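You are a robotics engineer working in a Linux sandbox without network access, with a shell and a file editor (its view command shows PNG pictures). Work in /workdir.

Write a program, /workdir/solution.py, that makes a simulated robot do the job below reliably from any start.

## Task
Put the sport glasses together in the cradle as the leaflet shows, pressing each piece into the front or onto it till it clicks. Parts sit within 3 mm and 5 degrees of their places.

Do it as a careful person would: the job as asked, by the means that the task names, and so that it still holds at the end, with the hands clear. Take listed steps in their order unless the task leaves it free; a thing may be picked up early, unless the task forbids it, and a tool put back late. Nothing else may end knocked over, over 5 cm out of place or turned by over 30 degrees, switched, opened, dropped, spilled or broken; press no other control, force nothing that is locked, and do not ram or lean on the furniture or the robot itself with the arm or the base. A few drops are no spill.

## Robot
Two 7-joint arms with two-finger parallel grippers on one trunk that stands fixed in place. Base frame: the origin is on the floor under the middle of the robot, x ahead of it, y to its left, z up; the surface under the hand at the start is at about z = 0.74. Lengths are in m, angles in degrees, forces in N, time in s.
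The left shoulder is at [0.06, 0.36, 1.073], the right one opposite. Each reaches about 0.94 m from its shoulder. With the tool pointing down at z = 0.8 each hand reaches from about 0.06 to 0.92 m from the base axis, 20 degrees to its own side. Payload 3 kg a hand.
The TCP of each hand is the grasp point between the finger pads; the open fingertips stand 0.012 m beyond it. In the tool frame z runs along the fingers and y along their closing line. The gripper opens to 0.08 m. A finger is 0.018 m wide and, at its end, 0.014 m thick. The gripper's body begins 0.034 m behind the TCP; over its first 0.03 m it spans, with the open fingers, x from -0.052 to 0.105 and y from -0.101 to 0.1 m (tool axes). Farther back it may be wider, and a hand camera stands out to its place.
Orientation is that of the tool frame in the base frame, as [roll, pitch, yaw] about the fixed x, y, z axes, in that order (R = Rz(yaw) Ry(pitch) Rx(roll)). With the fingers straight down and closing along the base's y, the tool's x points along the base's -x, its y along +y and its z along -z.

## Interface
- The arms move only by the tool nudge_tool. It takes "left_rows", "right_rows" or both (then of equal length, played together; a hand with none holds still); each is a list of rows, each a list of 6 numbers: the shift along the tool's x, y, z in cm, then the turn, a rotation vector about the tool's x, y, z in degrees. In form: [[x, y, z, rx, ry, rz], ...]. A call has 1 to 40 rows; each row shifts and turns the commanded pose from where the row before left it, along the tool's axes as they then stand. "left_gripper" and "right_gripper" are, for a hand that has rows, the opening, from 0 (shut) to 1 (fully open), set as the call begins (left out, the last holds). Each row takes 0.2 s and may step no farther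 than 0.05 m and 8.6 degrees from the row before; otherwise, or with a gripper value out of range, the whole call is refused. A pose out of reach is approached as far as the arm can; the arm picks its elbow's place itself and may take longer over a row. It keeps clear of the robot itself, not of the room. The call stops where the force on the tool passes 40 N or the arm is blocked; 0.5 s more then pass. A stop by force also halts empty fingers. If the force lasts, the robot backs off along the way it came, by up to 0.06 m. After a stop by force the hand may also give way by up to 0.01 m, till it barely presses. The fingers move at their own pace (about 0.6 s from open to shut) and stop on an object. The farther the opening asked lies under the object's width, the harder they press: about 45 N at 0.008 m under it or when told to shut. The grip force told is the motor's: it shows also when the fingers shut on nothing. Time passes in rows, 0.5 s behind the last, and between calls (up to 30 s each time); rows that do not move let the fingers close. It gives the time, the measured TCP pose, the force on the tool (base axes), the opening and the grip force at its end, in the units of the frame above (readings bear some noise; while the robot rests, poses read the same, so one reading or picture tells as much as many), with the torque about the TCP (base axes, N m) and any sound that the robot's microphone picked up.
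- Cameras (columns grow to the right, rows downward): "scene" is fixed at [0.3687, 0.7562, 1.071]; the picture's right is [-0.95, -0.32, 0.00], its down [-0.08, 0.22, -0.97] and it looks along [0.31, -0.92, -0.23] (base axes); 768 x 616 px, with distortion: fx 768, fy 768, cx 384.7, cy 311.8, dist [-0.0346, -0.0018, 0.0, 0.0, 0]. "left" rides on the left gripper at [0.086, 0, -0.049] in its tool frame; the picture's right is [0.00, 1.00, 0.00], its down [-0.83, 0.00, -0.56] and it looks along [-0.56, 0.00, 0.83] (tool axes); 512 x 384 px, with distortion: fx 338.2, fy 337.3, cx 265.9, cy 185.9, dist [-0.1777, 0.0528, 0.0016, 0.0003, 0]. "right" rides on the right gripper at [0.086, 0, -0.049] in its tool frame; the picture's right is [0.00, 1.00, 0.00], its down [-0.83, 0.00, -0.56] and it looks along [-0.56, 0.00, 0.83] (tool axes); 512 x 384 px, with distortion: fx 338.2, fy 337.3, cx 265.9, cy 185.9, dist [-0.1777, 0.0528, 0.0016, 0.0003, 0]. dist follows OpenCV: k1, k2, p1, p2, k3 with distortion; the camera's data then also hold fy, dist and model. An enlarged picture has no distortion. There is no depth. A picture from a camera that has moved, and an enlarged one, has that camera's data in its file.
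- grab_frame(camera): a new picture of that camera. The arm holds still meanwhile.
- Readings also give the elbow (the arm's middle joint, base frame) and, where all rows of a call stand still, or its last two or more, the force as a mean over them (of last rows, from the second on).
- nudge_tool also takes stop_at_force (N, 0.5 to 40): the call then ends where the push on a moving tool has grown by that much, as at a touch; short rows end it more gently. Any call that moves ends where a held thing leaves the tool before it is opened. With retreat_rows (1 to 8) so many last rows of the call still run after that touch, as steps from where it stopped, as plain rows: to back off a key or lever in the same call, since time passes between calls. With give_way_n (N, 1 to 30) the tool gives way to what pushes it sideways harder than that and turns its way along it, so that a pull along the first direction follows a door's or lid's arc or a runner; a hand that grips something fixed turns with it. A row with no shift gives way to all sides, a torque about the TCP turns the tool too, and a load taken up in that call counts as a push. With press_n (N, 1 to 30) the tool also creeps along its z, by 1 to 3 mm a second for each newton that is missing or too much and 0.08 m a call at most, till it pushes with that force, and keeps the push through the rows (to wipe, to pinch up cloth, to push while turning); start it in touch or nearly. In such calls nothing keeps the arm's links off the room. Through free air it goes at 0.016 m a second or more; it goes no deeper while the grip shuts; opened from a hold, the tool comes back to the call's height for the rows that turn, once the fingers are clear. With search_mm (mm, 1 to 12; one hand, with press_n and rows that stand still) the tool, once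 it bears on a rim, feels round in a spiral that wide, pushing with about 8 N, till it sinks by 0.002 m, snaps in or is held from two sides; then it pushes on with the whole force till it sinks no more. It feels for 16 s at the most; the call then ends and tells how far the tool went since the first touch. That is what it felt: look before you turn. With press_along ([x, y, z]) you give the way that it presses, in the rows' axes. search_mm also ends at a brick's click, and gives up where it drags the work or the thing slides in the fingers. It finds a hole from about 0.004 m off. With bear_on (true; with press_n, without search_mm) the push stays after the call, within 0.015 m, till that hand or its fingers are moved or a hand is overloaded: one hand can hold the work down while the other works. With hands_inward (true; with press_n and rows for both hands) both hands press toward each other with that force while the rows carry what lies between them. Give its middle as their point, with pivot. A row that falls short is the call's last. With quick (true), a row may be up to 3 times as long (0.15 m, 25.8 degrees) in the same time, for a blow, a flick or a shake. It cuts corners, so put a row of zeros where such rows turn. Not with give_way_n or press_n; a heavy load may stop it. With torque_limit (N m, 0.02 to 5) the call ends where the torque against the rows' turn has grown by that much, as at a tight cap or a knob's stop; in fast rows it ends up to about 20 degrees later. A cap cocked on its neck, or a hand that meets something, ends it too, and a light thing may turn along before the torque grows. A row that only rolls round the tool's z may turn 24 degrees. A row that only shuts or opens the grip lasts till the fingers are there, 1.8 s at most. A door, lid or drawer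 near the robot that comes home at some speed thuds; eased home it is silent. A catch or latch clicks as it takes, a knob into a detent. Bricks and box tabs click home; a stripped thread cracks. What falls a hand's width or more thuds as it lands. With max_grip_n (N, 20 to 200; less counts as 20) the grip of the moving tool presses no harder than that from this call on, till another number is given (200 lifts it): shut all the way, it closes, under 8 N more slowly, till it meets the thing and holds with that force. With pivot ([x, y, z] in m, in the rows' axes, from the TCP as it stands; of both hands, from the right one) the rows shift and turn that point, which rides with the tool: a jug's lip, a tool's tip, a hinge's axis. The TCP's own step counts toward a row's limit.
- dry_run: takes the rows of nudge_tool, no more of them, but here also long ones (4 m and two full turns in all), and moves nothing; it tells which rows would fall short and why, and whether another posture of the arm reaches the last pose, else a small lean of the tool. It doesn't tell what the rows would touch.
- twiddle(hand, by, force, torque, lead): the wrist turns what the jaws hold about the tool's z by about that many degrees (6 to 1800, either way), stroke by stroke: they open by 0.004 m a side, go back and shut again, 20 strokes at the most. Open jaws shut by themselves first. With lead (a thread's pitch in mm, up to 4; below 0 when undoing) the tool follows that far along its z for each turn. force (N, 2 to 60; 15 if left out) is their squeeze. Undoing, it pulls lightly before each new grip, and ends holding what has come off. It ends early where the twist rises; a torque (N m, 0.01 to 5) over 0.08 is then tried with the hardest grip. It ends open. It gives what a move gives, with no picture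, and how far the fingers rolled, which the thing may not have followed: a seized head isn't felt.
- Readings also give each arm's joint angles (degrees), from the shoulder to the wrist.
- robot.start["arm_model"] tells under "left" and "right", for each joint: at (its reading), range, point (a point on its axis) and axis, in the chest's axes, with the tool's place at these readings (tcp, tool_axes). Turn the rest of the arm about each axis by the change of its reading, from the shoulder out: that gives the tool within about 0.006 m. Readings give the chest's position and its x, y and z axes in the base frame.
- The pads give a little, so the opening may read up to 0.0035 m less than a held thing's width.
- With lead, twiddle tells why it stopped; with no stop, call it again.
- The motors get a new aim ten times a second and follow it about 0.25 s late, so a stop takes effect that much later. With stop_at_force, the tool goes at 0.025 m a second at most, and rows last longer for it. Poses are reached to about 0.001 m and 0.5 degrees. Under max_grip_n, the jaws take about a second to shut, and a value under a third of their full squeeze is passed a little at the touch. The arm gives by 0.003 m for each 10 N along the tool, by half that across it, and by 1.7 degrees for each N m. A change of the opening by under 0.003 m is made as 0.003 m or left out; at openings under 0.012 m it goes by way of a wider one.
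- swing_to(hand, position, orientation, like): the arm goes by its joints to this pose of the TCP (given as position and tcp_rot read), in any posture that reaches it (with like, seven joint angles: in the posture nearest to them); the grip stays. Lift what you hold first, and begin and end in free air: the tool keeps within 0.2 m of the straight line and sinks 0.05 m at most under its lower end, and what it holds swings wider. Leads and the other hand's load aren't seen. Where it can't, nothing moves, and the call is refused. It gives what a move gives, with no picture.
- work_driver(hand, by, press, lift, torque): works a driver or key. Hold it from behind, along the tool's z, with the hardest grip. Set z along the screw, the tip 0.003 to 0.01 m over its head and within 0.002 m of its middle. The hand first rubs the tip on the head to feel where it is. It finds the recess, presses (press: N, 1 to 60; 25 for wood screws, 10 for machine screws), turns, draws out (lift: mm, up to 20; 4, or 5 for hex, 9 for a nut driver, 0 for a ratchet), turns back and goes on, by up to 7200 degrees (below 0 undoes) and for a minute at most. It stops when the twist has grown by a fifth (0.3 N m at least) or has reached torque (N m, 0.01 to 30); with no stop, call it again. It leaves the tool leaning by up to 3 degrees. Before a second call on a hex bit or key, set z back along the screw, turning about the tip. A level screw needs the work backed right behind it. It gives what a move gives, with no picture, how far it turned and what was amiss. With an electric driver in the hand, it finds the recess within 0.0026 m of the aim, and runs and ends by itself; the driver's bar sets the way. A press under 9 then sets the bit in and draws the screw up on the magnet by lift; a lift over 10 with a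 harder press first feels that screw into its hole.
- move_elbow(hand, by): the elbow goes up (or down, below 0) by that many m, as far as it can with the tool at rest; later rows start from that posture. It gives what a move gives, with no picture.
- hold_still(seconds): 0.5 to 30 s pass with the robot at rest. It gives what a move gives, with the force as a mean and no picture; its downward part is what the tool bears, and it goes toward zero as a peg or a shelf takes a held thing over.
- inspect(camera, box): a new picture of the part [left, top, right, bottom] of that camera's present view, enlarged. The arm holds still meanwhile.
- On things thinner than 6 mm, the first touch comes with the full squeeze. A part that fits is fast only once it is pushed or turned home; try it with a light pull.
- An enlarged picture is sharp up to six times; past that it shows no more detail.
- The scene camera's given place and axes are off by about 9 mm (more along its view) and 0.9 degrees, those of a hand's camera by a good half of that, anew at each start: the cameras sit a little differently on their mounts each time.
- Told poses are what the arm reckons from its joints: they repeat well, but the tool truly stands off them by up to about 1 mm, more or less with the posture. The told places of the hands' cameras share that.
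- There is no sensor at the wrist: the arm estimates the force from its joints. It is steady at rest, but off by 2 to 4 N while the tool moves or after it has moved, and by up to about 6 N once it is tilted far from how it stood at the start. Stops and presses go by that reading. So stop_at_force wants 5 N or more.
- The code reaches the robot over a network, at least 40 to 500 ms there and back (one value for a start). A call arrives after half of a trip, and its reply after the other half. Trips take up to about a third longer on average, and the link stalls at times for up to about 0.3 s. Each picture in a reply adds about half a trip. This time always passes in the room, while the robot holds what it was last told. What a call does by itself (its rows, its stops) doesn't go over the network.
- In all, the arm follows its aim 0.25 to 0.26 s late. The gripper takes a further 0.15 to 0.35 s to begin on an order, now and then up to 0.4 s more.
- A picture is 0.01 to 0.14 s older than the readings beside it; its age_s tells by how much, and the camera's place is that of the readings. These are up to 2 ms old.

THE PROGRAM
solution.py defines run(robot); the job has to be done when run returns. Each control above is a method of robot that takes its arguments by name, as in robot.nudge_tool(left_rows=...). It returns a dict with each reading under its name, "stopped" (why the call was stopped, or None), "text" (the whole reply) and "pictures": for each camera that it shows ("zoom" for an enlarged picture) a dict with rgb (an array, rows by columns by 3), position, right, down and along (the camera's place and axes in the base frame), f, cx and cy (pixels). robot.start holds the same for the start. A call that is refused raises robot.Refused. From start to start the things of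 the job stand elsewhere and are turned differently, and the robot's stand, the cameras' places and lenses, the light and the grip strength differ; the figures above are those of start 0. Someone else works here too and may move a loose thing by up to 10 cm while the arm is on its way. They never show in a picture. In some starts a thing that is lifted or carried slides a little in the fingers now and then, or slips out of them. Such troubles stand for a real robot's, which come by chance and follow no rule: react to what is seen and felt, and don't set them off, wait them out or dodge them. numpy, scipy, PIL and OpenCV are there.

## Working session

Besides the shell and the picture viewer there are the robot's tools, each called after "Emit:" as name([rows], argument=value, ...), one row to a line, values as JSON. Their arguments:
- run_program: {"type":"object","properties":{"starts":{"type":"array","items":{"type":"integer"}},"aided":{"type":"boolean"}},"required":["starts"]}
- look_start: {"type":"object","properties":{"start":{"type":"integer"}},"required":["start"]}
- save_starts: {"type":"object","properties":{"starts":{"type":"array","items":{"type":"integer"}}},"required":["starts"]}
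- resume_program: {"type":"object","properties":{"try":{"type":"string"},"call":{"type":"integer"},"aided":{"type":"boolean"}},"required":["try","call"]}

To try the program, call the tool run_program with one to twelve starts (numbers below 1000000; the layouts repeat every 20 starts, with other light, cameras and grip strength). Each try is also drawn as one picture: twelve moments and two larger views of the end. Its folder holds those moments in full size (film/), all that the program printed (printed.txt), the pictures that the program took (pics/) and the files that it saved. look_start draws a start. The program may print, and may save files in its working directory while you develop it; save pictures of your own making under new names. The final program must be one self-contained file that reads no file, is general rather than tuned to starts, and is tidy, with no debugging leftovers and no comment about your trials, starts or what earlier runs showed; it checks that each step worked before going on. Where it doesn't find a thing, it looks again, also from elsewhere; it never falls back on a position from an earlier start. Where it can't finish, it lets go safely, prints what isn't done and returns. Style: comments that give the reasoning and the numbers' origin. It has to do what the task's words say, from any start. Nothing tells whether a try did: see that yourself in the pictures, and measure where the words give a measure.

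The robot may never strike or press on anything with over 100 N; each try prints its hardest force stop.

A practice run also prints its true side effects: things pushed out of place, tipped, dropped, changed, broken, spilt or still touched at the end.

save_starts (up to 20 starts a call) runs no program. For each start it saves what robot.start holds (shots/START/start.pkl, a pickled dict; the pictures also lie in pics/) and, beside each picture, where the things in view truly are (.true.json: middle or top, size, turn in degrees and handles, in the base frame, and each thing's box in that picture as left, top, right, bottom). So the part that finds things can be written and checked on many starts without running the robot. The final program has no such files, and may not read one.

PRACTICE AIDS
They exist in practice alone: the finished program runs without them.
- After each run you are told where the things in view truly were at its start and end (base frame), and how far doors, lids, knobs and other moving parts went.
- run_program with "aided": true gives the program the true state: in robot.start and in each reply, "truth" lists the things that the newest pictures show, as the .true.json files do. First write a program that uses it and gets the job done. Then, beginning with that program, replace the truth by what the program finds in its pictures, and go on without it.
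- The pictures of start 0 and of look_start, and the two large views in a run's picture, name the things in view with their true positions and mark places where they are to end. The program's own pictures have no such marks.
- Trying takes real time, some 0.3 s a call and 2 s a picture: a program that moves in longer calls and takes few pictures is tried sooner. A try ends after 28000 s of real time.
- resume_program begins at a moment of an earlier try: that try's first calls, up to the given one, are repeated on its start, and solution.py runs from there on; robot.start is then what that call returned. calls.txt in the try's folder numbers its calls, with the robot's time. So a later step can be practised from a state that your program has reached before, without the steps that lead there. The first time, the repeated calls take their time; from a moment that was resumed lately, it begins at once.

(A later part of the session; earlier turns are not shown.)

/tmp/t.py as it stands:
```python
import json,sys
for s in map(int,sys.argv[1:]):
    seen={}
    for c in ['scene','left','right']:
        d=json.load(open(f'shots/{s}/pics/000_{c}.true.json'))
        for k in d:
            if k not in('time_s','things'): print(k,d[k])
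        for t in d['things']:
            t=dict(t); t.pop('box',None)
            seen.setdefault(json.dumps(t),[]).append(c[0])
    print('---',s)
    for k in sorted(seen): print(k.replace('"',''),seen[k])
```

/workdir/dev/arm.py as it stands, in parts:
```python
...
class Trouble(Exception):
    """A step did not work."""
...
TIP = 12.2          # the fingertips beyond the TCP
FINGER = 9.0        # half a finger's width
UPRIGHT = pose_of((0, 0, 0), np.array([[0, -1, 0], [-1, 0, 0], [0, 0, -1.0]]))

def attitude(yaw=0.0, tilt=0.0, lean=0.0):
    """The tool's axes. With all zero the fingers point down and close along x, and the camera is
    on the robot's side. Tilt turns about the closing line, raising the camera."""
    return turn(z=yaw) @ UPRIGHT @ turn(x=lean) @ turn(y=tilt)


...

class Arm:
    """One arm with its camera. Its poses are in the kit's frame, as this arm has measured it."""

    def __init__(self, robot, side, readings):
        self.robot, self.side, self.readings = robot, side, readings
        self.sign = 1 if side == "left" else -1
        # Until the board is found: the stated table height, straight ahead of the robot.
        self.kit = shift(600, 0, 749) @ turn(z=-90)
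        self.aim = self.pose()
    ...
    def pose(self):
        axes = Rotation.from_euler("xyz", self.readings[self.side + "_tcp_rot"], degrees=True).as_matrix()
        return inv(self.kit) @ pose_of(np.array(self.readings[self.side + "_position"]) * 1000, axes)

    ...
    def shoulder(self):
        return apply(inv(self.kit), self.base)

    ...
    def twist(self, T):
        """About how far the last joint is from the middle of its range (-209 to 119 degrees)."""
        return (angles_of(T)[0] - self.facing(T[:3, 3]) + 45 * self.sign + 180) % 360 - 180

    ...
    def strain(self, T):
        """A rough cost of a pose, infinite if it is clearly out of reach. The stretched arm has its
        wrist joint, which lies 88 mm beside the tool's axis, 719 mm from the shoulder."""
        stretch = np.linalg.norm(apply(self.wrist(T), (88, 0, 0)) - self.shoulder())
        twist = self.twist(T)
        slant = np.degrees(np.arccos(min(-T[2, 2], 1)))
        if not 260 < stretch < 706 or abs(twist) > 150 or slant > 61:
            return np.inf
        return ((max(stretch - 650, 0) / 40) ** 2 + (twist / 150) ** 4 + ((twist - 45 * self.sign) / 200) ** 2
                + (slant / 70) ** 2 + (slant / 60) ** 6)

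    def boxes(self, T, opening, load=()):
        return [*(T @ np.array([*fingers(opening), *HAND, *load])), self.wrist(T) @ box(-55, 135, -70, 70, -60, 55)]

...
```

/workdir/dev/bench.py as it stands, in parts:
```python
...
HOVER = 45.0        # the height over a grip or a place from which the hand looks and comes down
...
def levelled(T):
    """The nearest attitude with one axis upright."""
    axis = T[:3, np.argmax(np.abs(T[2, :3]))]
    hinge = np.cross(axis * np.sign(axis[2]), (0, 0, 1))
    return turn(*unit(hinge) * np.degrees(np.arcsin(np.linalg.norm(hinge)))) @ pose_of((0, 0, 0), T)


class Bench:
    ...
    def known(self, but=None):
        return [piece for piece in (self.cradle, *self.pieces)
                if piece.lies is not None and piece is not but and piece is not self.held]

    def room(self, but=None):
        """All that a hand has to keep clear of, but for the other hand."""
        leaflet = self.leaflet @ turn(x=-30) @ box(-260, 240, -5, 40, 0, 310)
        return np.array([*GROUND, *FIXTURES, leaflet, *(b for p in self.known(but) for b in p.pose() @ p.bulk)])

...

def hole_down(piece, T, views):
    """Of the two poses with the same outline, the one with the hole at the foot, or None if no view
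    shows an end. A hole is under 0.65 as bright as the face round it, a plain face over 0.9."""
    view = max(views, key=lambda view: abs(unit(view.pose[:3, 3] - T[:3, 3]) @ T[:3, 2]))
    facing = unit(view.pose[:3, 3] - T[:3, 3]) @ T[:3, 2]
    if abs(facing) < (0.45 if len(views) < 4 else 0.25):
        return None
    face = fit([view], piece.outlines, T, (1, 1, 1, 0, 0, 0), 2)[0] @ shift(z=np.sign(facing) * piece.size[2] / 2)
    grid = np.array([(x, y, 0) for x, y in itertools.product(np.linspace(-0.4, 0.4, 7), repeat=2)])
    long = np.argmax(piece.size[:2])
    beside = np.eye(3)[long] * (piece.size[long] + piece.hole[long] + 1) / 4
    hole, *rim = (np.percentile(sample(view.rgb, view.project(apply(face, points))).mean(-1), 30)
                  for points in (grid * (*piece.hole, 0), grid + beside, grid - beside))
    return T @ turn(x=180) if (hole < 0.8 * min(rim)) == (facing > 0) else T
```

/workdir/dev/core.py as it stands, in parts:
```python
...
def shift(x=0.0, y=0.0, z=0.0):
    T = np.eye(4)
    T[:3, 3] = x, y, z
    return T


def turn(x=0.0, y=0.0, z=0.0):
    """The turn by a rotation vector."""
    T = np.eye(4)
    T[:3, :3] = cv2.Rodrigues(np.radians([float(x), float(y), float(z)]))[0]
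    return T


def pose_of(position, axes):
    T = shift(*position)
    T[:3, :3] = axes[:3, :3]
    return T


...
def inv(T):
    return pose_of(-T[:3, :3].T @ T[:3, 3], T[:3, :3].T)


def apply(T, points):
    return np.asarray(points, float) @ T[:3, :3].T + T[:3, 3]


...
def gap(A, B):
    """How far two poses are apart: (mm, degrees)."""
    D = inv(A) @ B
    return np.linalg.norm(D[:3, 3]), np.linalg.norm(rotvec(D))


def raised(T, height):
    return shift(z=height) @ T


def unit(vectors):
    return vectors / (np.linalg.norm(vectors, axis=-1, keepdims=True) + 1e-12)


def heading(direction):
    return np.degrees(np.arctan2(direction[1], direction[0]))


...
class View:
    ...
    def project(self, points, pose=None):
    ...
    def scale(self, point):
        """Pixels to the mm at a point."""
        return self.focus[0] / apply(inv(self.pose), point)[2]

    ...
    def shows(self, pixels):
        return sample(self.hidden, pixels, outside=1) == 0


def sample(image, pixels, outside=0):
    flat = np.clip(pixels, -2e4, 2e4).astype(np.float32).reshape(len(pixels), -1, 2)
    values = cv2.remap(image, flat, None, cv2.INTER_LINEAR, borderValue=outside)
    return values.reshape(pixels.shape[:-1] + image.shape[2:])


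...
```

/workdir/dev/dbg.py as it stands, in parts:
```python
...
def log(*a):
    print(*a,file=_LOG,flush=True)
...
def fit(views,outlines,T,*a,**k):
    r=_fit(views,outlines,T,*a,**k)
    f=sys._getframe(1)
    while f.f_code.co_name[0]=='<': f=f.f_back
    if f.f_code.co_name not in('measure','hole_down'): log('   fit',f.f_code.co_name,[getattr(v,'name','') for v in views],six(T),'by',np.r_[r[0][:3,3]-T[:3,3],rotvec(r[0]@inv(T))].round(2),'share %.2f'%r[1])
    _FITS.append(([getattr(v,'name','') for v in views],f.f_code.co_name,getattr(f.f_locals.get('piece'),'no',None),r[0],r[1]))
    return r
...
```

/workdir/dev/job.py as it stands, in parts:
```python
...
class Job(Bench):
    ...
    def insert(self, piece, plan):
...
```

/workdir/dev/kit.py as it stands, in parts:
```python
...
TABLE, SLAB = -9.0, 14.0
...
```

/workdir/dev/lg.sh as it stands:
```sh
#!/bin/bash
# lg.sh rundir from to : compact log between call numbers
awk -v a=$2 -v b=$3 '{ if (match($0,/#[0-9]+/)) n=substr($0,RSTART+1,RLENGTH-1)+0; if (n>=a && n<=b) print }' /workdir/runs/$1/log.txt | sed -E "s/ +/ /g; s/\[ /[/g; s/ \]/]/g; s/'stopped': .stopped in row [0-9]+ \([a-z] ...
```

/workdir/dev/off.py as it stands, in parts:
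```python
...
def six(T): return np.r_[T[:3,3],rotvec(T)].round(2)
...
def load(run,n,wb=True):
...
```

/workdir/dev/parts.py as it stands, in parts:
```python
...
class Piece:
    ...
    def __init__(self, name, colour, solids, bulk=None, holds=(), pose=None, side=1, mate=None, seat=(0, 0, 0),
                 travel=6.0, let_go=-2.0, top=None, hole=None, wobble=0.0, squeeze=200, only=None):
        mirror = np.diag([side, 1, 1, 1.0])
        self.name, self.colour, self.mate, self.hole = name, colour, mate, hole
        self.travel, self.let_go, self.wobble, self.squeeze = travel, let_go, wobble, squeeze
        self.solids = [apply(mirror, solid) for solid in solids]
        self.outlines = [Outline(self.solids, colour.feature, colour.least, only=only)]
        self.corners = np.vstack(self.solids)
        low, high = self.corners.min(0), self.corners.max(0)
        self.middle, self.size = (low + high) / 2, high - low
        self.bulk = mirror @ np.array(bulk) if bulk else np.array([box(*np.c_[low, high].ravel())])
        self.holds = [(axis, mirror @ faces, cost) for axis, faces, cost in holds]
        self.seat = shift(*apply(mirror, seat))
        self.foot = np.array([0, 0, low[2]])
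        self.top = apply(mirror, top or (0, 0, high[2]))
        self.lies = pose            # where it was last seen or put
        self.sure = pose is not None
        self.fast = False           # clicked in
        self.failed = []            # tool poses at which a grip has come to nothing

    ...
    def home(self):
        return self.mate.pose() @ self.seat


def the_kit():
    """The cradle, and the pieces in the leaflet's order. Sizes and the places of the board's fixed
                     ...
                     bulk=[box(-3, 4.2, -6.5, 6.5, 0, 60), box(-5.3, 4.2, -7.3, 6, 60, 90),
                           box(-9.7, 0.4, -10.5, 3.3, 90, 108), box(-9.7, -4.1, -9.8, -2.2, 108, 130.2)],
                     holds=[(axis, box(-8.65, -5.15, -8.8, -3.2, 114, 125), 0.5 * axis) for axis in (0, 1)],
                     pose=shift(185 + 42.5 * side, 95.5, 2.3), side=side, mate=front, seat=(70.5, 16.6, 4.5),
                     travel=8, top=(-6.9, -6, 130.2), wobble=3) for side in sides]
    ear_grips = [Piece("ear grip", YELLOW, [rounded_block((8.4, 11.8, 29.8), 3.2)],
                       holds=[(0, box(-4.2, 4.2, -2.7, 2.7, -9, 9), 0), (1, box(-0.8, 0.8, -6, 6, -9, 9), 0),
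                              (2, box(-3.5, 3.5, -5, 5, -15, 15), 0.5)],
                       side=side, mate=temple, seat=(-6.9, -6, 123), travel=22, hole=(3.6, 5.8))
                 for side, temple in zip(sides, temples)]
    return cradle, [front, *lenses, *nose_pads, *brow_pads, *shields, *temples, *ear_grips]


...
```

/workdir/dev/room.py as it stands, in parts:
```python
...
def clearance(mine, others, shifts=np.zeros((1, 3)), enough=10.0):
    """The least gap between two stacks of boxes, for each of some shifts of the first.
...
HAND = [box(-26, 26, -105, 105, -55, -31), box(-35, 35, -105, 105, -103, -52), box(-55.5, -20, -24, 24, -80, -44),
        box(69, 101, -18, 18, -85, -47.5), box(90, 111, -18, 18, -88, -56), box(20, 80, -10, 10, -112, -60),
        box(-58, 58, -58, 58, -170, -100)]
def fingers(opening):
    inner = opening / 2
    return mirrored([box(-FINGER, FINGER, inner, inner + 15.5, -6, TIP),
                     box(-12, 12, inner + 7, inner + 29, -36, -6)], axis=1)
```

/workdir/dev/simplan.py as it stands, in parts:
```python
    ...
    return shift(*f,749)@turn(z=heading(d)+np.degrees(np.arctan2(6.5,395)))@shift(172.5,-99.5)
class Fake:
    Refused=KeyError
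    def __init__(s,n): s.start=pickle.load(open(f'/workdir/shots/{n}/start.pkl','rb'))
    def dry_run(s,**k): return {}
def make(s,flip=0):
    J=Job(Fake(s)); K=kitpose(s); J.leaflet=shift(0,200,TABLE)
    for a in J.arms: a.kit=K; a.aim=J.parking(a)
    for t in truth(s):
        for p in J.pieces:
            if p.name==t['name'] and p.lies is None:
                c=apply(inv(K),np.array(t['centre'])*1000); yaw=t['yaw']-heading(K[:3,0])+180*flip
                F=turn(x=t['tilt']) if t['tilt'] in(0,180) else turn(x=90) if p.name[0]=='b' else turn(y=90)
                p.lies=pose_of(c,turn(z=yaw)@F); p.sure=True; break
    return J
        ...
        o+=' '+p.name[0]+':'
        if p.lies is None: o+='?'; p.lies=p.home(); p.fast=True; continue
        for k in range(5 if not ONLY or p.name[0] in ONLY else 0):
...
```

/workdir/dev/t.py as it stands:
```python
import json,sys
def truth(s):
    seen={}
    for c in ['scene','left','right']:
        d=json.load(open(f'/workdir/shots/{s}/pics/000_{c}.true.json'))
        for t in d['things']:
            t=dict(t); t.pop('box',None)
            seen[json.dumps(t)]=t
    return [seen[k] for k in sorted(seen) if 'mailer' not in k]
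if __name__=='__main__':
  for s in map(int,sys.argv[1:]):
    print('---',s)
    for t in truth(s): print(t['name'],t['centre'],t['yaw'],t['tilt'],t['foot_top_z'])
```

View /workdir/v/m.png

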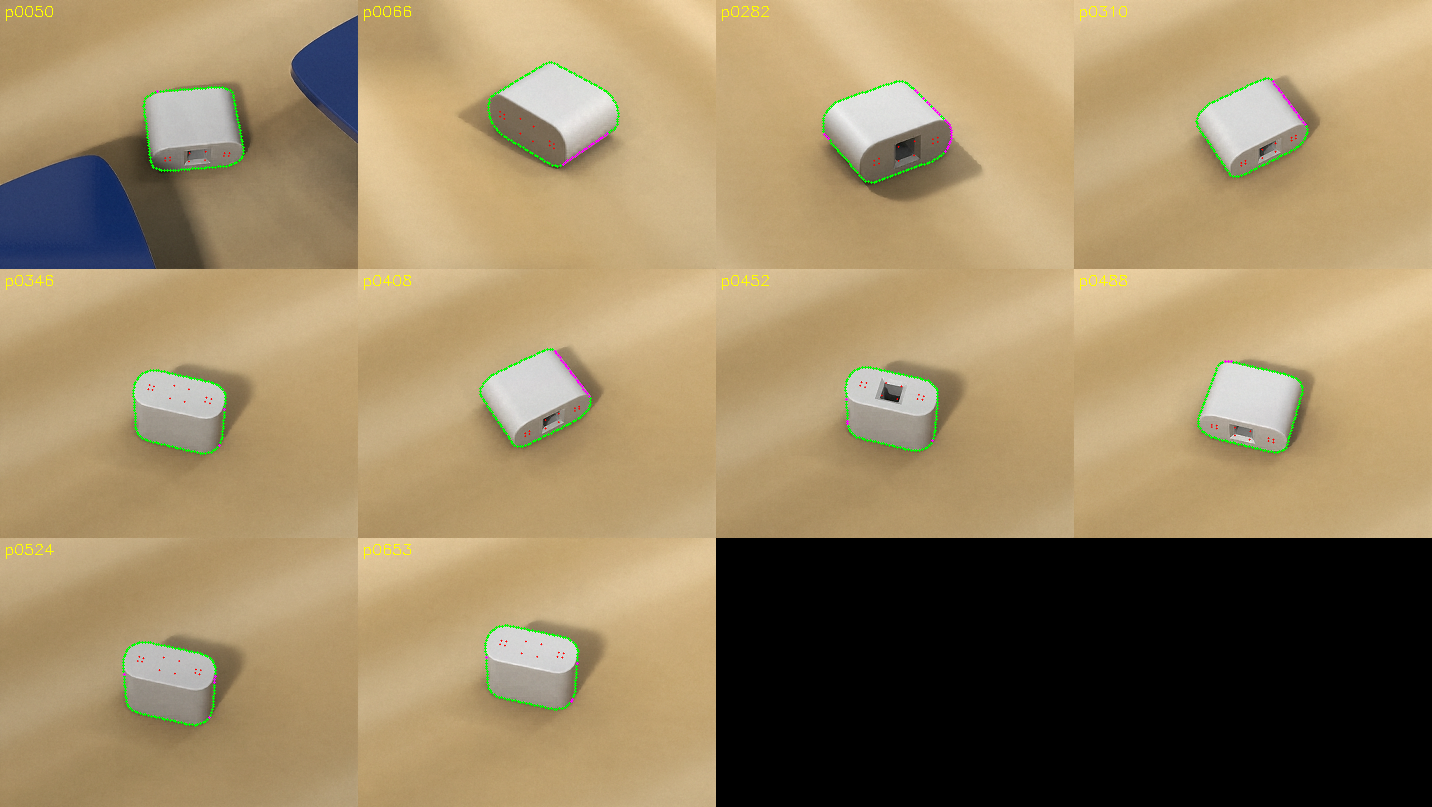

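```bash
cd /workdir/dev && cat /tmp/a.py | head -40; cat > holetest.py <<'E'
from off import *
cr,P=the_kit()
def uneven(piece,T,v):
    facing=unit(v.pose[:3,3]-T[:3,3])@T[:3,2]
    if abs(facing)<0.25: return None
    face=fit([v],piece.outlines,T,(1,1,0,0,0,0),2)[0]@shift(z=np.sign(facing)*piece.size[2]/2)
    grid=np.array([(x,y,0) for x,y in itertools.product(np.linspace(-.5,.5,21),repeat=2)])*(*np.add(piece.hole,1.4),0)
    g=sample(cv2.GaussianBlur(v.rgb.mean(-1),(0,0),0.15*v.scale(T[:3,3])),v.project(apply(face,grid)))
    lo,hi=np.percentile(g,(3,90))
    return '%+.2f:%.2f(%d)'%(facing,lo/hi,hi)
for r in sys.argv[1:]:
    r='/workdir/runs/'+r; F=pickle.load(open(r+'/fits.pkl','rb')); G={}
    for f in F:
        if f[1]=='measure' and P[f[2]].hole: G.setdefault(tuple(f[0]),[]).append(f)
    for k,L in G.items():
        f=max(L,key=lambda f:f[4]-0.08*(gap(levelled(f[3]),f[3])[1]>0.1))
        if f[4]>0.5: print(P[f[2]].name[:4],k[-1],'%.2f'%f[4],*[u for n in k if (u:=uneven(P[f[2]],f[3],load(r,int(n[1:]))))])
E
python3 holetest.py 015_start2 015_start13
```

```text
import sys,time; sys.path.insert(0,'/workdir/dev')
from off import *
K={'n':((7.2,15,10.9),3.1,is_white,whiteness,.012,(3.2,3.2)),'b':((43.8,8,10.8),2.4,is_black,darkness,.1,(16,2.2)),'e':((8.4,11.8,29.8),3.2,is_yellow,yellowness,.04,(3.6,5.8))}
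FACES=[turn(),turn(x=90),turn(x=180),turn(x=-90),turn(y=90),turn(y=-90)]
FLAT=np.array([(turn(z=y)@f)[:3,:3] for f in FACES for y in range(0,360,4)])
ANY=Rotation.random(8000,random_state=0).as_matrix()
out={};ims=[]
for s in (13,6,10,16):
    r='/workdir/runs/014_start%d'%s
    L=[l.split() for l in open(r+'/log.txt') if l.startswith('PART')]
    for i in range(0,18,3):
        k=L[i][1]; p=np.array(L[i][2:5],float); size,rad,col,feat,least,hole=K[k]
        V=[load(r,int(l[-1])) for l in L[i:i+3]]; C=rounded_block(size,rad); O=[Outline([C],feat,least)]
        P=[max(blobs(v,col,2*v.scale(p)),key=lambda c:cv2.pointPolygonTest(c,tuple(v.project(p)),True)) for v in V]
        o='%d %s'%(s,k); t=time.time(); R=[]
        for sub in ((0,1,2),(0,1),(1,2),(2,0)):
            vs=[V[j] for j in sub]; ps=[P[j] for j in sub]
            F=[fit(vs,O,T,(2,2,2,.01,.01,10),3) for T in guesses(vs,ps,C,FLAT,8)]+[fit(vs,O,T,(2,2,2,10,10,10),3) for T in guesses(vs,ps,C,ANY,12)]
            j=np.argmax([f[1]+.05*(i<8) for i,f in enumerate(F)]); T,sh,_=F[j]; R.append(T)
            ang=np.degrees(np.arccos(min(1,np.abs((T[:3,:3]*R[0][:3,:3]).sum(0)).min())))
            o+=' | %d %.2f %.1f'%(j,sh,ang)
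        T=R[0]; H=''
        for v in V:
            Tv=fit([v],O,T,(1,1,1,.01,.01,.01),2)[0]
            c=unit(v.pose[:3,3]-Tv[:3,3])@Tv[:3,2]; z=np.sign(c)*size[2]/2; g=np.array([(a,b,0) for a in np.linspace(-.4,.4,7) for b in np.linspace(-.4,.4,7)])
            ins=g*(*hole,0)+(0,0,z); ax=np.argmax(size[:2]); e=np.eye(3)[ax]*(size[ax]+hole[ax]+1)/4
            m=lambda P:sample(v.rgb,v.project(apply(Tv,P))).mean(-1)
            H+=' %.2f:%.2f'%(c,np.percentile(m(ins),30)/min(np.median(m(g+sg*e+(0,0,z))) for sg in(1,-1)))
        print(o,'| tilt %.1f'%np.degrees(np.arccos(abs(T[2,:3]).max())),'z %.1f'%apply(T,C)[:,2].min())
        if k=='n':
            for v,c in zip(V,P):
                im=np.clip(v.rgb,0,255).astype(np.uint8); cv2.polylines(im,[c.astype(np.int32)],True,(255,0,0)); ims.append(cv2.resize(im[::-1,::-1][40:344,90:420],None,fx=.6,fy=.6))
mont([draw(load('/workdir/runs/014_start%d'%s,n),sc=.95) for n in(46,45) for s in (13,6,10,16)],4)
nose p0058 0.93 -0.55:0.52(150)
nose p0070 0.81 -0.37:0.35(156) +0.60:0.94(103) -0.56:0.19(124)
brow p0082 0.93 +0.51:0.94(53) +0.32:0.95(57) -0.34:0.25(35)
brow p0094 0.98 -0.38:0.91(32) +0.58:0.21(33) -0.56:0.92(29)
ear  p0106 0.95 -0.79:0.14(72) +0.81:0.93(74)
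ear  p0129 0.90 -0.37:0.35(125) +0.71:0.96(64)
nose p0282 0.85 +0.29:0.93(69) +0.68:0.89(66) -0.68:0.31(106)
nose p0318 0.83 -0.49:0.33(166) +0.40:0.96(115) -0.40:0.31(157)
nose p0354 0.93 +0.84:0.97(203) +0.61:0.96(222) +0.62:0.98(200)
nose p0416 0.82 +0.48:0.30(163) -0.40:0.95(112) +0.40:0.30(153)
nose p0460 0.93 +0.84:0.15(207) +0.61:0.32(194) +0.62:0.28(200)
nose p0496 0.94 +0.54:0.51(201)
nose p0532 0.92 +0.84:0.97(190) +0.62:0.97(217) +0.61:0.98(245)
nose p0661 0.93 +0.83:0.98(214) +0.61:0.95(199) +0.61:0.98(232)
brow p0761 0.96 +0.83:0.95(78) +0.62:0.88(70) +0.62:0.95(76)
brow p0893 0.98 +0.84:0.96(66) +0.62:0.92(65) +0.62:0.94(75)
nose p0056 0.95
nose p0060 0.96 -0.82:0.15(161)
nose p0072 0.81 +0.72:0.82(53) -0.74:0.36(155)
brow p0084 0.96 +0.50:0.26(33) -0.30:0.77(18)
brow p0096 1.00 +0.53:0.25(23) -0.36:0.77(23)
ear  p0108 0.93 +0.55:0.92(51) -0.26:0.76(73)
ear  p0120 0.88 +0.75:0.72(37) -0.74:0.18(98)
nose p0257 0.83 +0.27:0.59(76) +0.69:0.32(81) -0.69:0.76(122)
nose p0293 0.78 +0.84:0.98(155) +0.62:0.97(183) +0.61:0.93(175)
nose p0373 0.83 +0.51:0.36(131) -0.36:0.91(97) +0.39:0.50(68)
nose p0409 0.79 +0.84:0.98(157) +0.62:0.98(188) +0.62:0.93(200)
brow p0482 1.00 -0.54:0.25(20)
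brow p0518 0.98 +0.84:0.91(47) +0.62:0.91(53) +0.62:0.82(58)
brow p0647 0.97 -0.83:0.91(46) -0.62:0.92(57) -0.61:0.85(60)
brow p0776 0.97 +0.83:0.91(44) +0.62:0.92(54) +0.60:0.84(58)
```

```bash
cd /workdir/dev && cat > /tmp/b.py <<'E'
import sys; sys.path.insert(0,'/workdir/dev')
from off import *
for r in sorted(glob.glob('/workdir/runs/01[45]_*')):
  K={}
  for f in sorted(glob.glob(r+'/p*.pkl')):
    d=pickle.load(open(f,'rb')); K[d['side']]=six(d['kit'])
  print(r[-11:],K)
  print([(t['name'],t['centre'][2],t['foot_top_z']) for t in d['truth'] or [] if t['name'] in('frame front','brow pad','nose pad') or 'lens' in t['name']])
E
python3 /tmp/b.py; grep -h "touch" ../runs/015_start{2,13}/log.txt | head -3 | cut -c1-150;  ./lg.sh 015_start13 0 34 | grep -E "touch|fit"; grep -h "< check True\|< measure True" ../runs/015_start13/log.txt | sed 's/.*TRUE-est//' | cut -c1-18 | tr '\n' ' '
```

```text
014_start10 {'left': array([557.39, -34.51, 750.01,   0.02,  -0.06, -93.7 ]), 'right': array([557.26, -33.97, 749.89,   0.05,  -0.06, -93.82])}
[('frame front', 0.767, [0.761, 0.774]), ('left mirror lens', 0.764, [0.763, 0.765]), ('nose pad', 0.753, [0.749, 0.756]), ('brow pad', 0.744, [0.74, 0.748]), ('right mirror lens', 0.764, [0.763, 0.765]), ('nose pad', 0.753, [0.749, 0.756]), ('brow pad', 0.753, [0.749, 0.757])]
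014_start13 {'left': array([647.97, -85.77, 749.7 ,  -0.02,   0.02, -92.8 ]), 'right': array([649.42, -85.48, 750.57,   0.04,   0.03, -93.05])}
[('frame front', 0.767, [0.761, 0.774]), ('left mirror lens', 0.764, [0.763, 0.765]), ('nose pad', 0.753, [0.749, 0.756]), ('brow pad', 0.744, [0.74, 0.748]), ('right mirror lens', 0.764, [0.763, 0.765]), ('nose pad', 0.749, [0.74, 0.757]), ('brow pad', 0.744, [0.74, 0.748])]
014_start16 {'left': array([687.24,  53.06, 749.91,  -0.01,  -0.01, -94.05]), 'right': array([687.51,  52.51, 750.19,  -0.  ,   0.02, -94.02])}
[('frame front', 0.767, [0.761, 0.774]), ('left mirror lens', 0.764, [0.763, 0.765]), ('nose pad', 0.753, [0.749, 0.756]), ('brow pad', 0.752, [0.74, 0.764]), ('right mirror lens', 0.764, [0.763, 0.765]), ('nose pad', 0.744, [0.74, 0.747]), ('brow pad', 0.747, [0.743, 0.751])]
/014_start6 {'left': array([618.62,  92.39, 749.82,  -0.01,  -0.05, -91.31]), 'right': array([618.44,  93.01, 750.29,   0.04,  -0.03, -91.37])}
[('frame front', 0.767, [0.761, 0.774]), ('left mirror lens', 0.764, [0.763, 0.765]), ('nose pad', 0.753, [0.749, 0.756]), ('brow pad', 0.751, [0.74, 0.761]), ('right mirror lens', 0.764, [0.763, 0.765]), ('nose pad', 0.753, [0.749, 0.756]), ('brow pad', 0.753, [0.749, 0.757])]
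015_start13 {'left': array([647.46, -86.46, 749.  ,  -0.  ,   0.  , -92.86]), 'right': array([649.3 , -85.65, 749.3 ,   0.04,  -0.07, -92.52])}
[('frame front', 0.769, [0.763, 0.776]), ('left mirror lens', 0.766, [0.765, 0.767]), ('nose pad', 0.774, [0.768, 0.779]), ('brow pad', 0.744, [0.74, 0.748]), ('right mirror lens', 0.766, [0.765, 0.767]), ('nose pad', 0.774, [0.768, 0.779]), ('brow pad', 0.82, [0.814, 0.826])]
/015_start2 {'left': array([672.85,  24.89, 749.73,  -0.04,  -0.08, -96.64]), 'right': array([672.09,  24.1 , 749.57,   0.04,  -0.06, -97.15])}
[('frame front', 0.769, [0.763, 0.776]), ('left mirror lens', 0.766, [0.765, 0.767]), ('nose pad', 0.774, [0.768, 0.779]), ('brow pad', 0.774, [0.768, 0.779]), ('right mirror lens', 0.766, [0.765, 0.767]), ('nose pad', 0.774, [0.768, 0.779]), ('brow pad', 0.772, [0.767, 0.776])]
   #16 t=24 l touch 22 to [-31.56  -0.37  17.18   0.38  -0.     0.04] err [-0.1  0.2  9.7] F [-0.6  0.   1.7] w 0.0 21.3 {'stop_at_force': 5.0} {'stop
   #32 t=52 r touch 22 to [40.85  4.29 15.11 -0.05 -0.03 -0.05] err [ 0.5  0.1 10.9] F [-1.  -1.5 -0.3] w 0.0 21.0 {'stop_at_force': 5.0} {'stopped': 
   #147 t=195 l touch 6 to [-100.44   98.28   31.64   -0.    -29.95    0.01] err [-0.8 -0.4  0.1] F [ 0.2 -0.7  3.4] w 20.6 0.1 {'stop_at_force': 5.0}
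 fit locate_kit p0003 by [-0.54 -0.54 0 0 0 0.14] share 1.00
 fit calibrate ['p0005', 'p0007', 'p0009', 'p0011', 'p0013'] [0 0 0 0 0 0.] by [-0.29 0.77 -0.4 -0.01 0 -0.16] share 0.95
 fit calibrate ['p0005', 'p0007', 'p0009', 'p0011', 'p0013'] [-0.29 0.77 -0.4 -0.01 0 -0.16] by [0.2 -0.2 -0.3 0.03 0.01 0.25] share 0.94
 #16 l touch 22 to [-40.1 5.5 16.52 0.09 -0.02 -0.01] err [0.4 0.4 9.8] F [-0.1 2 4.6] w 0.0 24.1 f5.0 {STOP}
 fit calibrate ['p0005', 'p0007', 'p0009', 'p0011', 'p0013'] [-0.09 0.57 0.09 0.02 0.01 0.09] by [-0.04 0.01 0 0.02 0.02 -0.18] share 0.94
 fit calibrate ['p0021', 'p0023', 'p0025', 'p0027', 'p0029'] [0 0 0 0 0 0.] by [-0.61 1.36 0.74 0 0.01 -0.1] share 0.96
 fit calibrate ['p0021', 'p0023', 'p0025', 'p0027', 'p0029'] [-0.61 1.36 0.74 0 0.01 -0.1] by [-0.18 -0.08 0.06 0.04 -0.03 0.28] share 0.92
 #32 r touch 22 to [39.19 6.39 18.02 0.18 -0.04 0.02] err [0.3 0.3 8.4] F [-1.1 -1.2 1.] w 0.0 24.6 f5.0 {STOP}
 fit calibrate ['p0021', 'p0023', 'p0025', 'p0027', 'p0029'] [-0.79 1.28 0.21 0.04 -0.02 0.18] by [0.02 -0.06 0 0 -0.03 0.25] share 0.92
 [ 0.5 -0.1  0.1]   [0.  0.2 0.4] til  [ 0.5 -0.6  0.1]   [-0.  -0.3 -0.1]   [ 0.3 -0.1  0. ]   [ 0.7  0.2 -0.2]   [ 0.4  0.1 -0.6]   [0.3 0.5 2.7] til  [ 0.1 -0.2 -0.6]   [ 1.4 -0.3 -0.2]   [-0.  -0.  -0.6]   [-0.4 -0.4 -0.2]   [-0.1  0.7 -0.6]   [ 0.1 -0.6  0.1]   [-0.1  0.2  0.3]   [-0.   0.4  0.3]   [ 0.3  0.1 -0.3]   [ 0.6  0.2 -0.6]   [-0.2  0.3 -0.6]   [0.1 0.6 0.2] til  [-0.2  0.2  0.7]   [-0.5  0.4  0.3]   [ 0.3  0.1 -0.3]   [ 0.4  0.  -0.6]   [-0.8 -0.4 -0.6]   [ 0.2 -0.4 -0.1]   [0.6 0.1 0.4] til  [ 0.8  0.1 -0.1]   [ 0.5 -0.3  0.1]   [ 0.5 -0.4 -0.5]   [-0.8 -0.5 -0.6]   [-0.4 -0.2 -0.6]   [ 0.3 -0.2  0.1]   [ 0.3 -0.3 -0.5]   [-0.7 -0.2 -0.6]   [-0.6 -0.7 -0.6]   [-0.4 -0.6 -0.2]   [-0.3 -1.1 -0.5]   [-0.4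 -0.7 -0.6]   [-0.8 -0.6 -0.6]  
```

```bash
cd /workdir/dev && cat > plan.py <<'E'


# ---------------------------------------------------------------- choosing a grip

Plan = namedtuple("Plan", "arm grip width opening goal")
Grip = namedtuple("Grip", "pose width opening offsets costs")
OFFSETS = np.array([(x, 0, z) for x in np.arange(-16, 16.1, 0.5) for z in np.arange(-17, 0, 0.5)])


def resting(piece, spot, axes):
    """The pose of a piece with its middle over a spot and its lowest point on the board."""
    T = pose_of((0, 0, 0), axes)
    return shift(*spot - apply(T, piece.middle)[:2], -apply(T, piece.corners)[:, 2].min()) @ T


class Planner:
    """Finds the next grip on a piece. If no single grip takes it to its seat, it is stood on its foot
    on the board; failing that, it is laid there so that the next grip can do one or the other."""

    def __init__(self, bench, piece):
        self.bench, self.piece, self.room = bench, piece, bench.room(piece)
        self.out_of_reach, self.prospects = [], {}
        self.hinge = np.eye(3)[np.argmax(piece.size[:2])]
        # The hand can't lean by a full right angle. But a pad falls over only from 32 degrees on,
        # so it may be let go 13 degrees short.
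        self.tips = [(0, turn()), (0.5, turn(*13 * self.hinge)), (0.5, turn(*-13 * self.hinge))]
        # Two spots on the empty front of the board, near its middle and far from loose pieces.
        others = [other.pose()[:2, 3] for other in bench.known(piece)]
        spots = [np.array([u, v]) for u in range(-200, 201, 40) for v in (-155, -120)]
        spots.sort(key=lambda spot: 0.15 * abs(spot[0]) + 0.2 * spot[1]
                   - min(110, *(np.linalg.norm(spot - other) for other in others)))
        spots = spots[0], next(spot for spot in spots if np.linalg.norm(spot - spots[0]) > 70)
        self.places = [(0.3 * k, spot, turn(z=yaw)) for k, spot in enumerate(spots) for yaw in range(0, 360, 45)]

    def grips(self, lies, pose):
        """The free grips that are square to a pose, which the piece takes on as the jaws shut. Each has a
        tool pose in the piece's frame, and the offsets from it at which the pads still bite, with a
        cost that grows as they cover less of the faces."""
        piece = self.piece
        before, after = (np.array([*self.room, *T @ piece.bulk]) for T in (lies, pose))
        for axis, faces, dislike in piece.holds:
            width = 2 * abs(faces[axis, axis])
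            points = np.insert(list(itertools.product(np.linspace(-1, 1, 9), repeat=2)), axis, 0, 1) @ faces[:3, :3]
            for closing, angle in itertools.product((np.eye(3)[axis], -np.eye(3)[axis]), range(0, 360, 5)):
                ahead = np.roll(closing, 1)
                G = shift(*faces[:3, 3]) @ turn(*closing * angle)
                G[:3, :3] = G[:3, :3] @ np.column_stack([np.cross(closing, ahead), closing, ahead])
                T = pose @ G
                if slant(T) > SLANT:
                    continue
                x, _, z = np.moveaxis(points @ G[:3, :3] - OFFSETS[:, None], -1, 0)
                bite = np.minimum(FINGER - np.abs(x), FINGER - np.abs(z - TIP + FINGER)).clip(0)
                good = ((bite.max(1) > min(1.9, 0.6 * piece.size.min()))
                        & self.free(T, [*fingers(width + 3), *HAND], after, OFFSETS))
                offsets, costs = OFFSETS[good], dislike - 2 * np.log(np.sqrt(bite[good]).mean(1))
                for air in (6, 2.5) if pose is lies else (22, 14, 8):
                    if not len(offsets):
                        break
                    opening = min(width + 2 * air, 80)
                    free = self.free(T, fingers(opening), before, offsets)
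                    if free.any():
                        yield Grip(G, width, opening, offsets[free], costs[free] + (air < 6))
                    offsets, costs = offsets[~free], costs[~free]

    @staticmethod
    def free(T, boxes, room, offsets):
        return clearance(T @ np.array(boxes), room, offsets @ T[:3, :3].T, 1) > 0.25

    def reaches(self, arm, start, end):
        """Ask the robot, and remember which end it refused."""
        if any(arm is who and gap(T, pose)[0] < 30 and gap(T, pose)[1] < 4
               for who, T in self.out_of_reach for pose in (start, end)):
            return False
        if arm.reaches(raised(start, HOVER), start, raised(start, 100), raised(end, HOVER), end):
            return True
        self.out_of_reach.append((arm, end if arm.reaches(raised(start, HOVER), start, raised(start, 100)) else start))
        return False

    def transfer(self, lies, goals, pose=None, outlook=lambda goal: 0):
        """The best way to take the piece in one grip to one of some goals, each with a cost."""
        pose = lies if pose is None else pose
        options = []
        for grip in self.grips(lies, pose):
            start = pose @ grip.pose
            again = 2 * sum(gap(start, T)[0] < 25 and gap(start, T)[1] < 20 for T in self.piece.failed)
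            for arm in self.bench.arms:
                effort = arm.strain(start) + again + 0.3 * (arm is not self.bench.arm)
                for cost, goal in goals if effort < np.inf else ():
                    end = goal @ grip.pose
                    if slant(end) <= SLANT and abs(end[2, 1]) < 0.2:
                        options.append((cost + effort + arm.strain(end), arm, grip, goal))
        # An option is queued by the least it can cost; the true cost is worked out when it heads the queue.
        queue = [(cost + grip.costs.min(), k, None) for k, (cost, _, grip, _) in enumerate(options) if cost < np.inf]
        heapq.heapify(queue)
        while queue:
            _, k, offset = heapq.heappop(queue)
            cost, arm, grip, goal = options[k]
            if offset is None:
                end = raised(goal @ grip.pose, 0.3)
                hand = [*inv(end) @ np.array(arm.boxes(end, grip.width + 6)), *fingers(grip.width)]
                costs = np.where(self.free(end, hand, self.room, grip.offsets), grip.costs, np.inf)
                offset = grip.offsets[np.argmin(costs)]
                start = pose @ grip.pose @ shift(*offset)
                if costs.min() < np.inf and clearance([b for h in range(0, 121, 20) for b in arm.boxes(
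                        raised(start, h), grip.opening)], self.room)[0] > 0:
                    heapq.heappush(queue, (cost + costs.min() + outlook(goal), k, offset))
                continue
            start, end = (T @ grip.pose @ shift(*offset) for T in (pose, goal))
            if self.reaches(arm, start, end):
                return Plan(arm, inv(lies) @ start, grip.width, grip.opening, goal @ inv(pose) @ lies)
        return None

    def to_seat(self, lies):
        seat = raised(self.piece.home(), self.piece.let_go - 0.3)
        return self.transfer(lies, [(0, seat @ turn(z=yaw)) for yaw in ((0, 180) if self.piece.hole else (0,))])

    def to_foot(self, lies):
        if self.piece.hole and self.piece.size[2] < 15 and on_board(self.piece, lies) and abs(lies[2, 2]) < 0.5:
            return self.transfer(lies, [(cost + extra, resting(self.piece, spot, yaw @ tip))
                                        for cost, spot, yaw in self.places for extra, tip in self.tips])
        return None

    def outlook(self, goal):
        """The cost of laying the piece where the next grip gets it no further."""
        lies = resting(self.piece, apply(goal, self.piece.middle)[:2], levelled(goal))
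        key = tuple(np.round(lies[:3, 2:].ravel(), 1))
        if key not in self.prospects:
            self.prospects[key] = 0 if self.to_foot(lies) or self.to_seat(lies) else 8
        return self.prospects[key]

    def to_board(self, lies):
        piece, level = self.piece, levelled(lies)
        goals = [(cost + 3, resting(piece, spot, yaw @ level)) for cost, spot, yaw in self.places]
        if piece.size[2] > piece.size.min() and level[2, 2] < 0.5:
            goals += [(cost + extra, resting(piece, spot, yaw @ turn(*way * self.hinge) @ tip))
                      for (cost, spot, yaw), way in itertools.product(self.places, (90, -90))
                      for extra, tip in self.tips[:3 if level[2, 2] < -0.5 else 1]]
        # If no grip is square to the piece, another will do: the jaws turn it as they shut.
        squared = (pose_of(apply(lies, piece.middle), turn(z=yaw) @ level) @ shift(*-piece.middle)
                   for yaw in sorted(range(-56, 57, 8), key=abs))
        plans = (self.transfer(lies, goals, pose, self.outlook) for pose in (lies, *squared))
        plan = next(filter(None, plans), None)
        if plan is None:
            raise Trouble("no grip on the %s is free" % piece.name)
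        return plan


def on_board(piece, T):
    return gap(levelled(T), T)[1] < 6 and abs(apply(T, piece.corners)[:, 2].min()) < 2.5


def plan_step(bench, piece, to_seat=True):
    """The next grip on a piece, and whether it takes it to its seat."""
    lowest = apply(piece.lies, piece.corners)[:, 2].min()
    if on_board(piece, piece.lies) and (piece.hole or lowest < 0):
        piece.lies = resting(piece, apply(piece.lies, piece.middle)[:2], levelled(piece.lies))
    elif lowest < TABLE:
        piece.lies = raised(piece.lies, TABLE - lowest)
    planner = Planner(bench, piece)
    plan = planner.to_seat(piece.lies) if to_seat else None
    return (plan, True) if plan else (planner.to_foot(piece.lies) or planner.to_board(piece.lies), False)
E
python3 - <<'E'
import re
def sub(f,a,b,n=1):
    s=open(f).read(); assert a in s,(f,a); open(f,'w').write(s.replace(a,b) if n==0 else s.replace(a,b,n))
sub('arm.py','''UPRIGHT = pose''','''SLANT = 52.0        # the most that the hand may lean: at 53 degrees its body meets a level top
UPRIGHT = pose''')
sub('arm.py','''class Arm:''','''def slant(T):
    return np.degrees(np.arccos(min(-T[2, 2], 1)))


class Arm:''')
sub('arm.py','''        twist = self.twist(T)
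        slant = np.degrees(np.arccos(min(-T[2, 2], 1)))
        if not 260 < stretch < 706 or abs(twist) > 150 or slant > 61:''','''        twist = self.twist(T)
        if not 260 < stretch < 706 or abs(twist) > 150:''')
sub('arm.py','''+ (slant / 70) ** 2 + (slant / 60) ** 6)''','''+ (slant(T) / 70) ** 2 + (slant(T) / 60) ** 6)''')
s=open('bench.py').read(); i=s.index('def hole_down')
open('bench.py','w').write(s[:i]+'''def hole_down(piece, T, views):
    """Of the two poses with the same outline, the one with the hole at the foot, or None if the views
    don't tell. A hole's walls may be lit or dark, but they differ by over half of the face's
    brightness; a plain face differs by under a fifth, once its even shading is taken off."""
    grid = np.array([(x, y, 1) for x, y in itertools.product(np.linspace(-0.5, 0.5, 21), repeat=2)])
    upside_down = 0.0
    for view in views:
        facing = unit(view.pose[:3, 3] - T[:3, 3]) @ T[:3, 2]
        face = fit([view], piece.outlines, T, (1, 1, 0, 0, 0, 0), 2)[0]
        pixels = view.project(apply(face, grid * (*np.add(piece.hole, 1.4), np.sign(facing) * piece.size[2] / 2)))
        if abs(facing) > 0.3 and view.shows(pixels).all():
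            grey = sample(cv2.GaussianBlur(view.rgb.mean(-1), (0, 0), 0.15 * view.scale(T[:3, 3])), pixels)
            rest = grey - grid @ np.linalg.lstsq(grid, grey, rcond=None)[0]
            upside_down += facing * (min(np.ptp(np.percentile(rest, (3, 97))) / np.percentile(grey, 90), 0.7) - 0.35)
    if abs(upside_down) < (0.1 if len(views) < 5 else 0.02):
        return None
    return T @ turn(x=180) if upside_down > 0 else T
''')
sub('holetest.py','''    lo,hi=np.percentile(g,(3,90))
    return '%+.2f:%.2f(%d)'%(facing,lo/hi,hi)''','''    A=grid+(0,0,1); rest=g-A@np.linalg.lstsq(A,g,rcond=None)[0]
    return '%+.1f:%.2f'%(facing,np.ptp(np.percentile(rest,(3,97)))/np.percentile(g,90))''')
sub('parts.py','''side=side, mate=temple, seat=(-6.9, -6, 123), travel=22, hole=(3.6, 5.8))''','''side=side, mate=front, seat=(63.6, 10.6, 127.5), travel=22, hole=(3.6, 5.8), post=temple)''')
sub('parts.py','''squeeze=200, only=None):''','''squeeze=200, only=None, post=None):''')
sub('parts.py','''self.name, self.colour, self.mate, self.hole = name, colour, mate, hole''','''self.name, self.colour, self.mate, self.hole, self.post = name, colour, mate, hole, post''')
sub('simplan.py',"J.leaflet=shift(0,200,TABLE)","J.leaflet=LEAF.get(s%20,shift(0,200,TABLE))")
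sub('simplan.py',"class Fake:","LEAF={13:shift(0,209,TABLE)@turn(z=6.3)}\nclass Fake:")
sub('simplan.py',"""        if p.lies is None: o""","""        if p is J.pieces[9]:
            for e in J.pieces[-2:]:
                if e.lies is not None and min(np.linalg.norm((e.lies-q.home())[:2,3]) for q in J.pieces[-2:])<140:
                    pl,_=plan_step(J,e,False); e.lies=resting(e,pl.goal[:2,3],levelled(pl.goal)); o+='(e)'
        if p.lies is None: o""")
E
cat > sub.py <<'E'
def sub(f,a,b):
    f='/workdir/dev/'+f; s=open(f).read(); assert s.count(a)==1,(f,s.count(a),a); open(f,'w').write(s.replace(a,b))
def between(f,a,b,new):
    f='/workdir/dev/'+f; s=open(f).read(); i=s.index(a); j=s.index(b,i+1) if b else len(s); open(f,'w').write(s[:i]+new+s[j:])
E
python3 holetest.py 015_start2 015_start13 | cut -c1-5,17- | tr '\n' '|'; echo
export OMP_NUM_THREADS=1; (timeout 550 python3 simplan.py q 13 0 7 8 11 3 4 > /tmp/o1 2>&1 &  timeout 550 python3 simplan.py q 18 17 12 14 16 9 15 > /tmp/o2 2>&1; wait); cat /tmp/o1 /tmp/o2
```

```text
nose -0.6:0.35|nose -0.4:0.52 +0.6:0.04 -0.6:0.76|brow +0.5:0.06 +0.3:0.06 -0.3:0.67|brow -0.4:0.09 +0.6:0.87 -0.6:0.09|ear  -0.8:0.88 +0.8:0.04|ear  -0.4:0.26 +0.7:0.03|nose +0.3:0.03 +0.7:0.03 -0.7:0.70|nose -0.5:0.53 +0.4:0.02 -0.4:0.63|nose +0.8:0.01 +0.6:0.01 +0.6:0.01|nose +0.5:0.54 -0.4:0.02 +0.4:0.63|nose +0.8:0.88 +0.6:0.72 +0.6:0.82|nose +0.5:0.38|nose +0.8:0.02 +0.6:0.02 +0.6:0.01|nose +0.8:0.01 +0.6:0.01 +0.6:0.01|brow +0.8:0.04 +0.6:0.07 +0.6:0.04|brow +0.8:0.05 +0.6:0.05 +0.6:0.05|nose |nose -0.8:0.81|nose +0.7:0.06 -0.7:0.56|brow +0.5:0.73 -0.3:0.25|brow +0.5:0.60 -0.4:0.24|ear  +0.6:0.08 -0.3:0.28|ear  +0.7:0.15 -0.7:0.73|nose +0.3:0.44 +0.7:0.75 -0.7:0.04|nose +0.8:0.02 +0.6:0.02 +0.6:0.02|nose +0.5:0.56 -0.4:0.04 +0.4:0.52|nose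 +0.8:0.02 +0.6:0.02 +0.6:0.02|brow -0.5:0.77|brow +0.8:0.11 +0.6:0.09 +0.6:0.09|brow -0.8:0.10 -0.6:0.08 -0.6:0.09|brow +0.8:0.11 +0.6:0.08 +0.6:0.08|
13 f:L l:R l:R n:RLL n:LRR b:RLL b:RLR s:R s:R t:(e)(e)R t:R e:L e:R 45s
/workdir/dev/arm.py:32: RuntimeWarning: invalid value encountered in arccos
  return np.degrees(np.arccos(min(-T[2, 2], 1)))
0 f:L l:L l:L n:LLL n:LRR b:RLL b:LL s:L s:R t:(e)R t:R e:RL e:R 36s
7 f:L l:L l:L n:LLL n:LLL b:RL b:RLL s:R s:R t:(e)R t:R e:RL e:R 36s
8 f:L l:L l:L n:LLL n:LRR b:RRR b:RLL s:L s:L t:(e)L t:R e:RL e:RR 39s
11 f:L l:L l:L n:LL n:LLL b:RLL b:RLL s:L s:R t:(e)(e)R t:R e:RL e:R 32s
3 f:L l:R l:R n:RLL n:LRR b:LL b:RLL s:L s:R t:R t:R e:L e:RR 33s
4 f:L l:L l:L n:LL n:LLL b:LRR b:LLL s:L s:L t:L t:L e:LL e:RR 37s
/workdir/dev/arm.py:32: RuntimeWarning: invalid value encountered in arccos
  return np.degrees(np.arccos(min(-T[2, 2], 1)))
18 f:L l:R l:R n:RLL n:LRR b:RR b:!![197.  51.   4.] s:R s:R t:R t:R e:RL e:RR 42s
17 f:L l:L l:L n:LLL n:LL b:RL b:LLL s:L s:R t:R t:R e:L e:LR 25s
12 f:L l:L l:L n:LL n:LLL b:LL b:LRR s:R s:R t:(e)R t:R e:RL e:R 29s
14 f:L l:L l:L n:LRR n:LRR b:RL b:LLL s:L s:R t:(e)R t:R e:RL e:R 33s
16 f:L l:L l:L n:LLL n:LL b:LL b:RLL s:L s:R t:(e)(e)R t:R e:L e:R 28s
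9 f:L l:R l:R n:RR n:RRR b:RR b:!![196.  11.   4.] s:R s:R t:(e)R t:R e:L e:RR 47s
15 f:L l:L l:L n:LL n:LLL b:LL b:RRL s:L s:R t:(e)R t:R e:RL e:RR 30s
```

```bash
cd /workdir/dev && python3 - <<'E'
from sub import *
sub('bench.py',"abs(facing) > 0.3 and","abs(facing) > 0.4 and")
sub('bench.py',"90), 0.7) - 0.35)","90), 0.5) - 0.25)")
sub('bench.py',"(0.1 if len(views) < 5 else 0.02)","(0.08 if len(views) < 5 else 0.01)")
sub('bench.py',"""but they differ by over half of the face's
    brightness; a plain face differs by under a fifth,""","""but they differ by over a third of the face's
    brightness; a plain face differs by under a sixth,""")
sub('arm.py',"np.arccos(min(-T[2, 2], 1))","np.arccos(np.clip(-T[2, 2], -1, 1))")
E
cat > /tmp/c.py <<'E'
import sys; sys.path.insert(0,'/workdir/dev')
from simplan import *
for s in (9,18):
    J=make(s); p=J.pieces[6]; room=J.room(p); print(s,six(p.lies),heading(p.lies[:3,0]),J.arms[1].shoulder())
    for yaw in range(-180,180,15):
        o='%4d'%yaw
        for tilt in (-30,-15,0,15,30,45):
            for lean in (-15,0,15):
                T=pose_of(p.lies[:3,3]+(0,0,12),attitude(yaw,tilt,lean))
                c=clearance(T@np.array(HAND),room)[0]; f=clearance(T@np.array(fingers(50)),room[2:])[0]; g=clearance(T@np.array(fingers(17)),room[2:])[0]
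                o+='.' if c<0.25 else 'W' if f>.25 else 'n' if g>.25 else 'x'
            o+=' '
        print(o)
E
OMP_NUM_THREADS=1 python3 /tmp/c.py > /tmp/o1; paste <(head -25 /tmp/o1|tail -24) <(tail -24 /tmp/o1); grep "\[" /tmp/o1
```

```text
-180... ... .x. .x. .x. .xx 	-180... ... ... ... ... ... 
-165... ... .x. ... ... ... 	-165... ... ... ... ... ... 
-150... ... ... ... ... ... 	-150... ... ... ... ... ... 
-135... ... ... x.. ... ... 	-135... ... ... ... ... ... 
-120... ... ... ... ... ... 	-120... ... ... ... ... ... 
-105... ... ... ... ... ... 	-105... ... ... ... ... ... 
 -90... ... ... ... ... ... 	 -90... ... ... ... ... ... 
 -75... ... ... ... ... ... 	 -75... ... ... ... ... ... 
 -60... ... ... ... ... ... 	 -60... ... ... ... ... ... 
 -45... ... ... ... ... ... 	 -45... ... ... ... ... ... 
 -30... ... .x. ... ... ... 	 -30... ... ... ... ... ... 
 -15x.. ... .x. ... ... ... 	 -15... ... ... ... ... ... 
   0... .x. .x. ... ... ... 	   0... ... ... ... ... ... 
  15... ... .x. ... ... ... 	  15... ... ... ... ... ... 
  30... ..x ... ... ... ... 	  30... ... ... ... ... ... 
  45... ..x ... ... ... ... 	  45... ... ... ... ... ... 
  60... ... ... ... ... ... 	  60... ... ... ... ... ... 
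  75... ... ... ... ... ... 	  75... ... ... ... ... ... 
  90... ... ... ... ... ... 	  90... ... ... ... ... ... 
 105... ... ... ... ... ... 	 105... ... ... ... ... ... 
 120... ... ... ... ... ... 	 120... ... ... ... ... ... 
 135... ... ... ... ... ... 	 135... ... ... ... ... ... 
 150... ... ... ... ... ... 	 150... ... ... ... ... ... 
 165... ... ... ... ..x ... 	 165... ... ... ... ... ... 
9 [195.77  10.62   4.    74.78 -59.93 -59.93] -77.41987602935406 [ 354.18 -490.33  323.8 ]
18 [196.97  51.09   4.    89.63   9.54   9.54] 12.14649405722669 [ 365.8  -506.06  324.  ]
```

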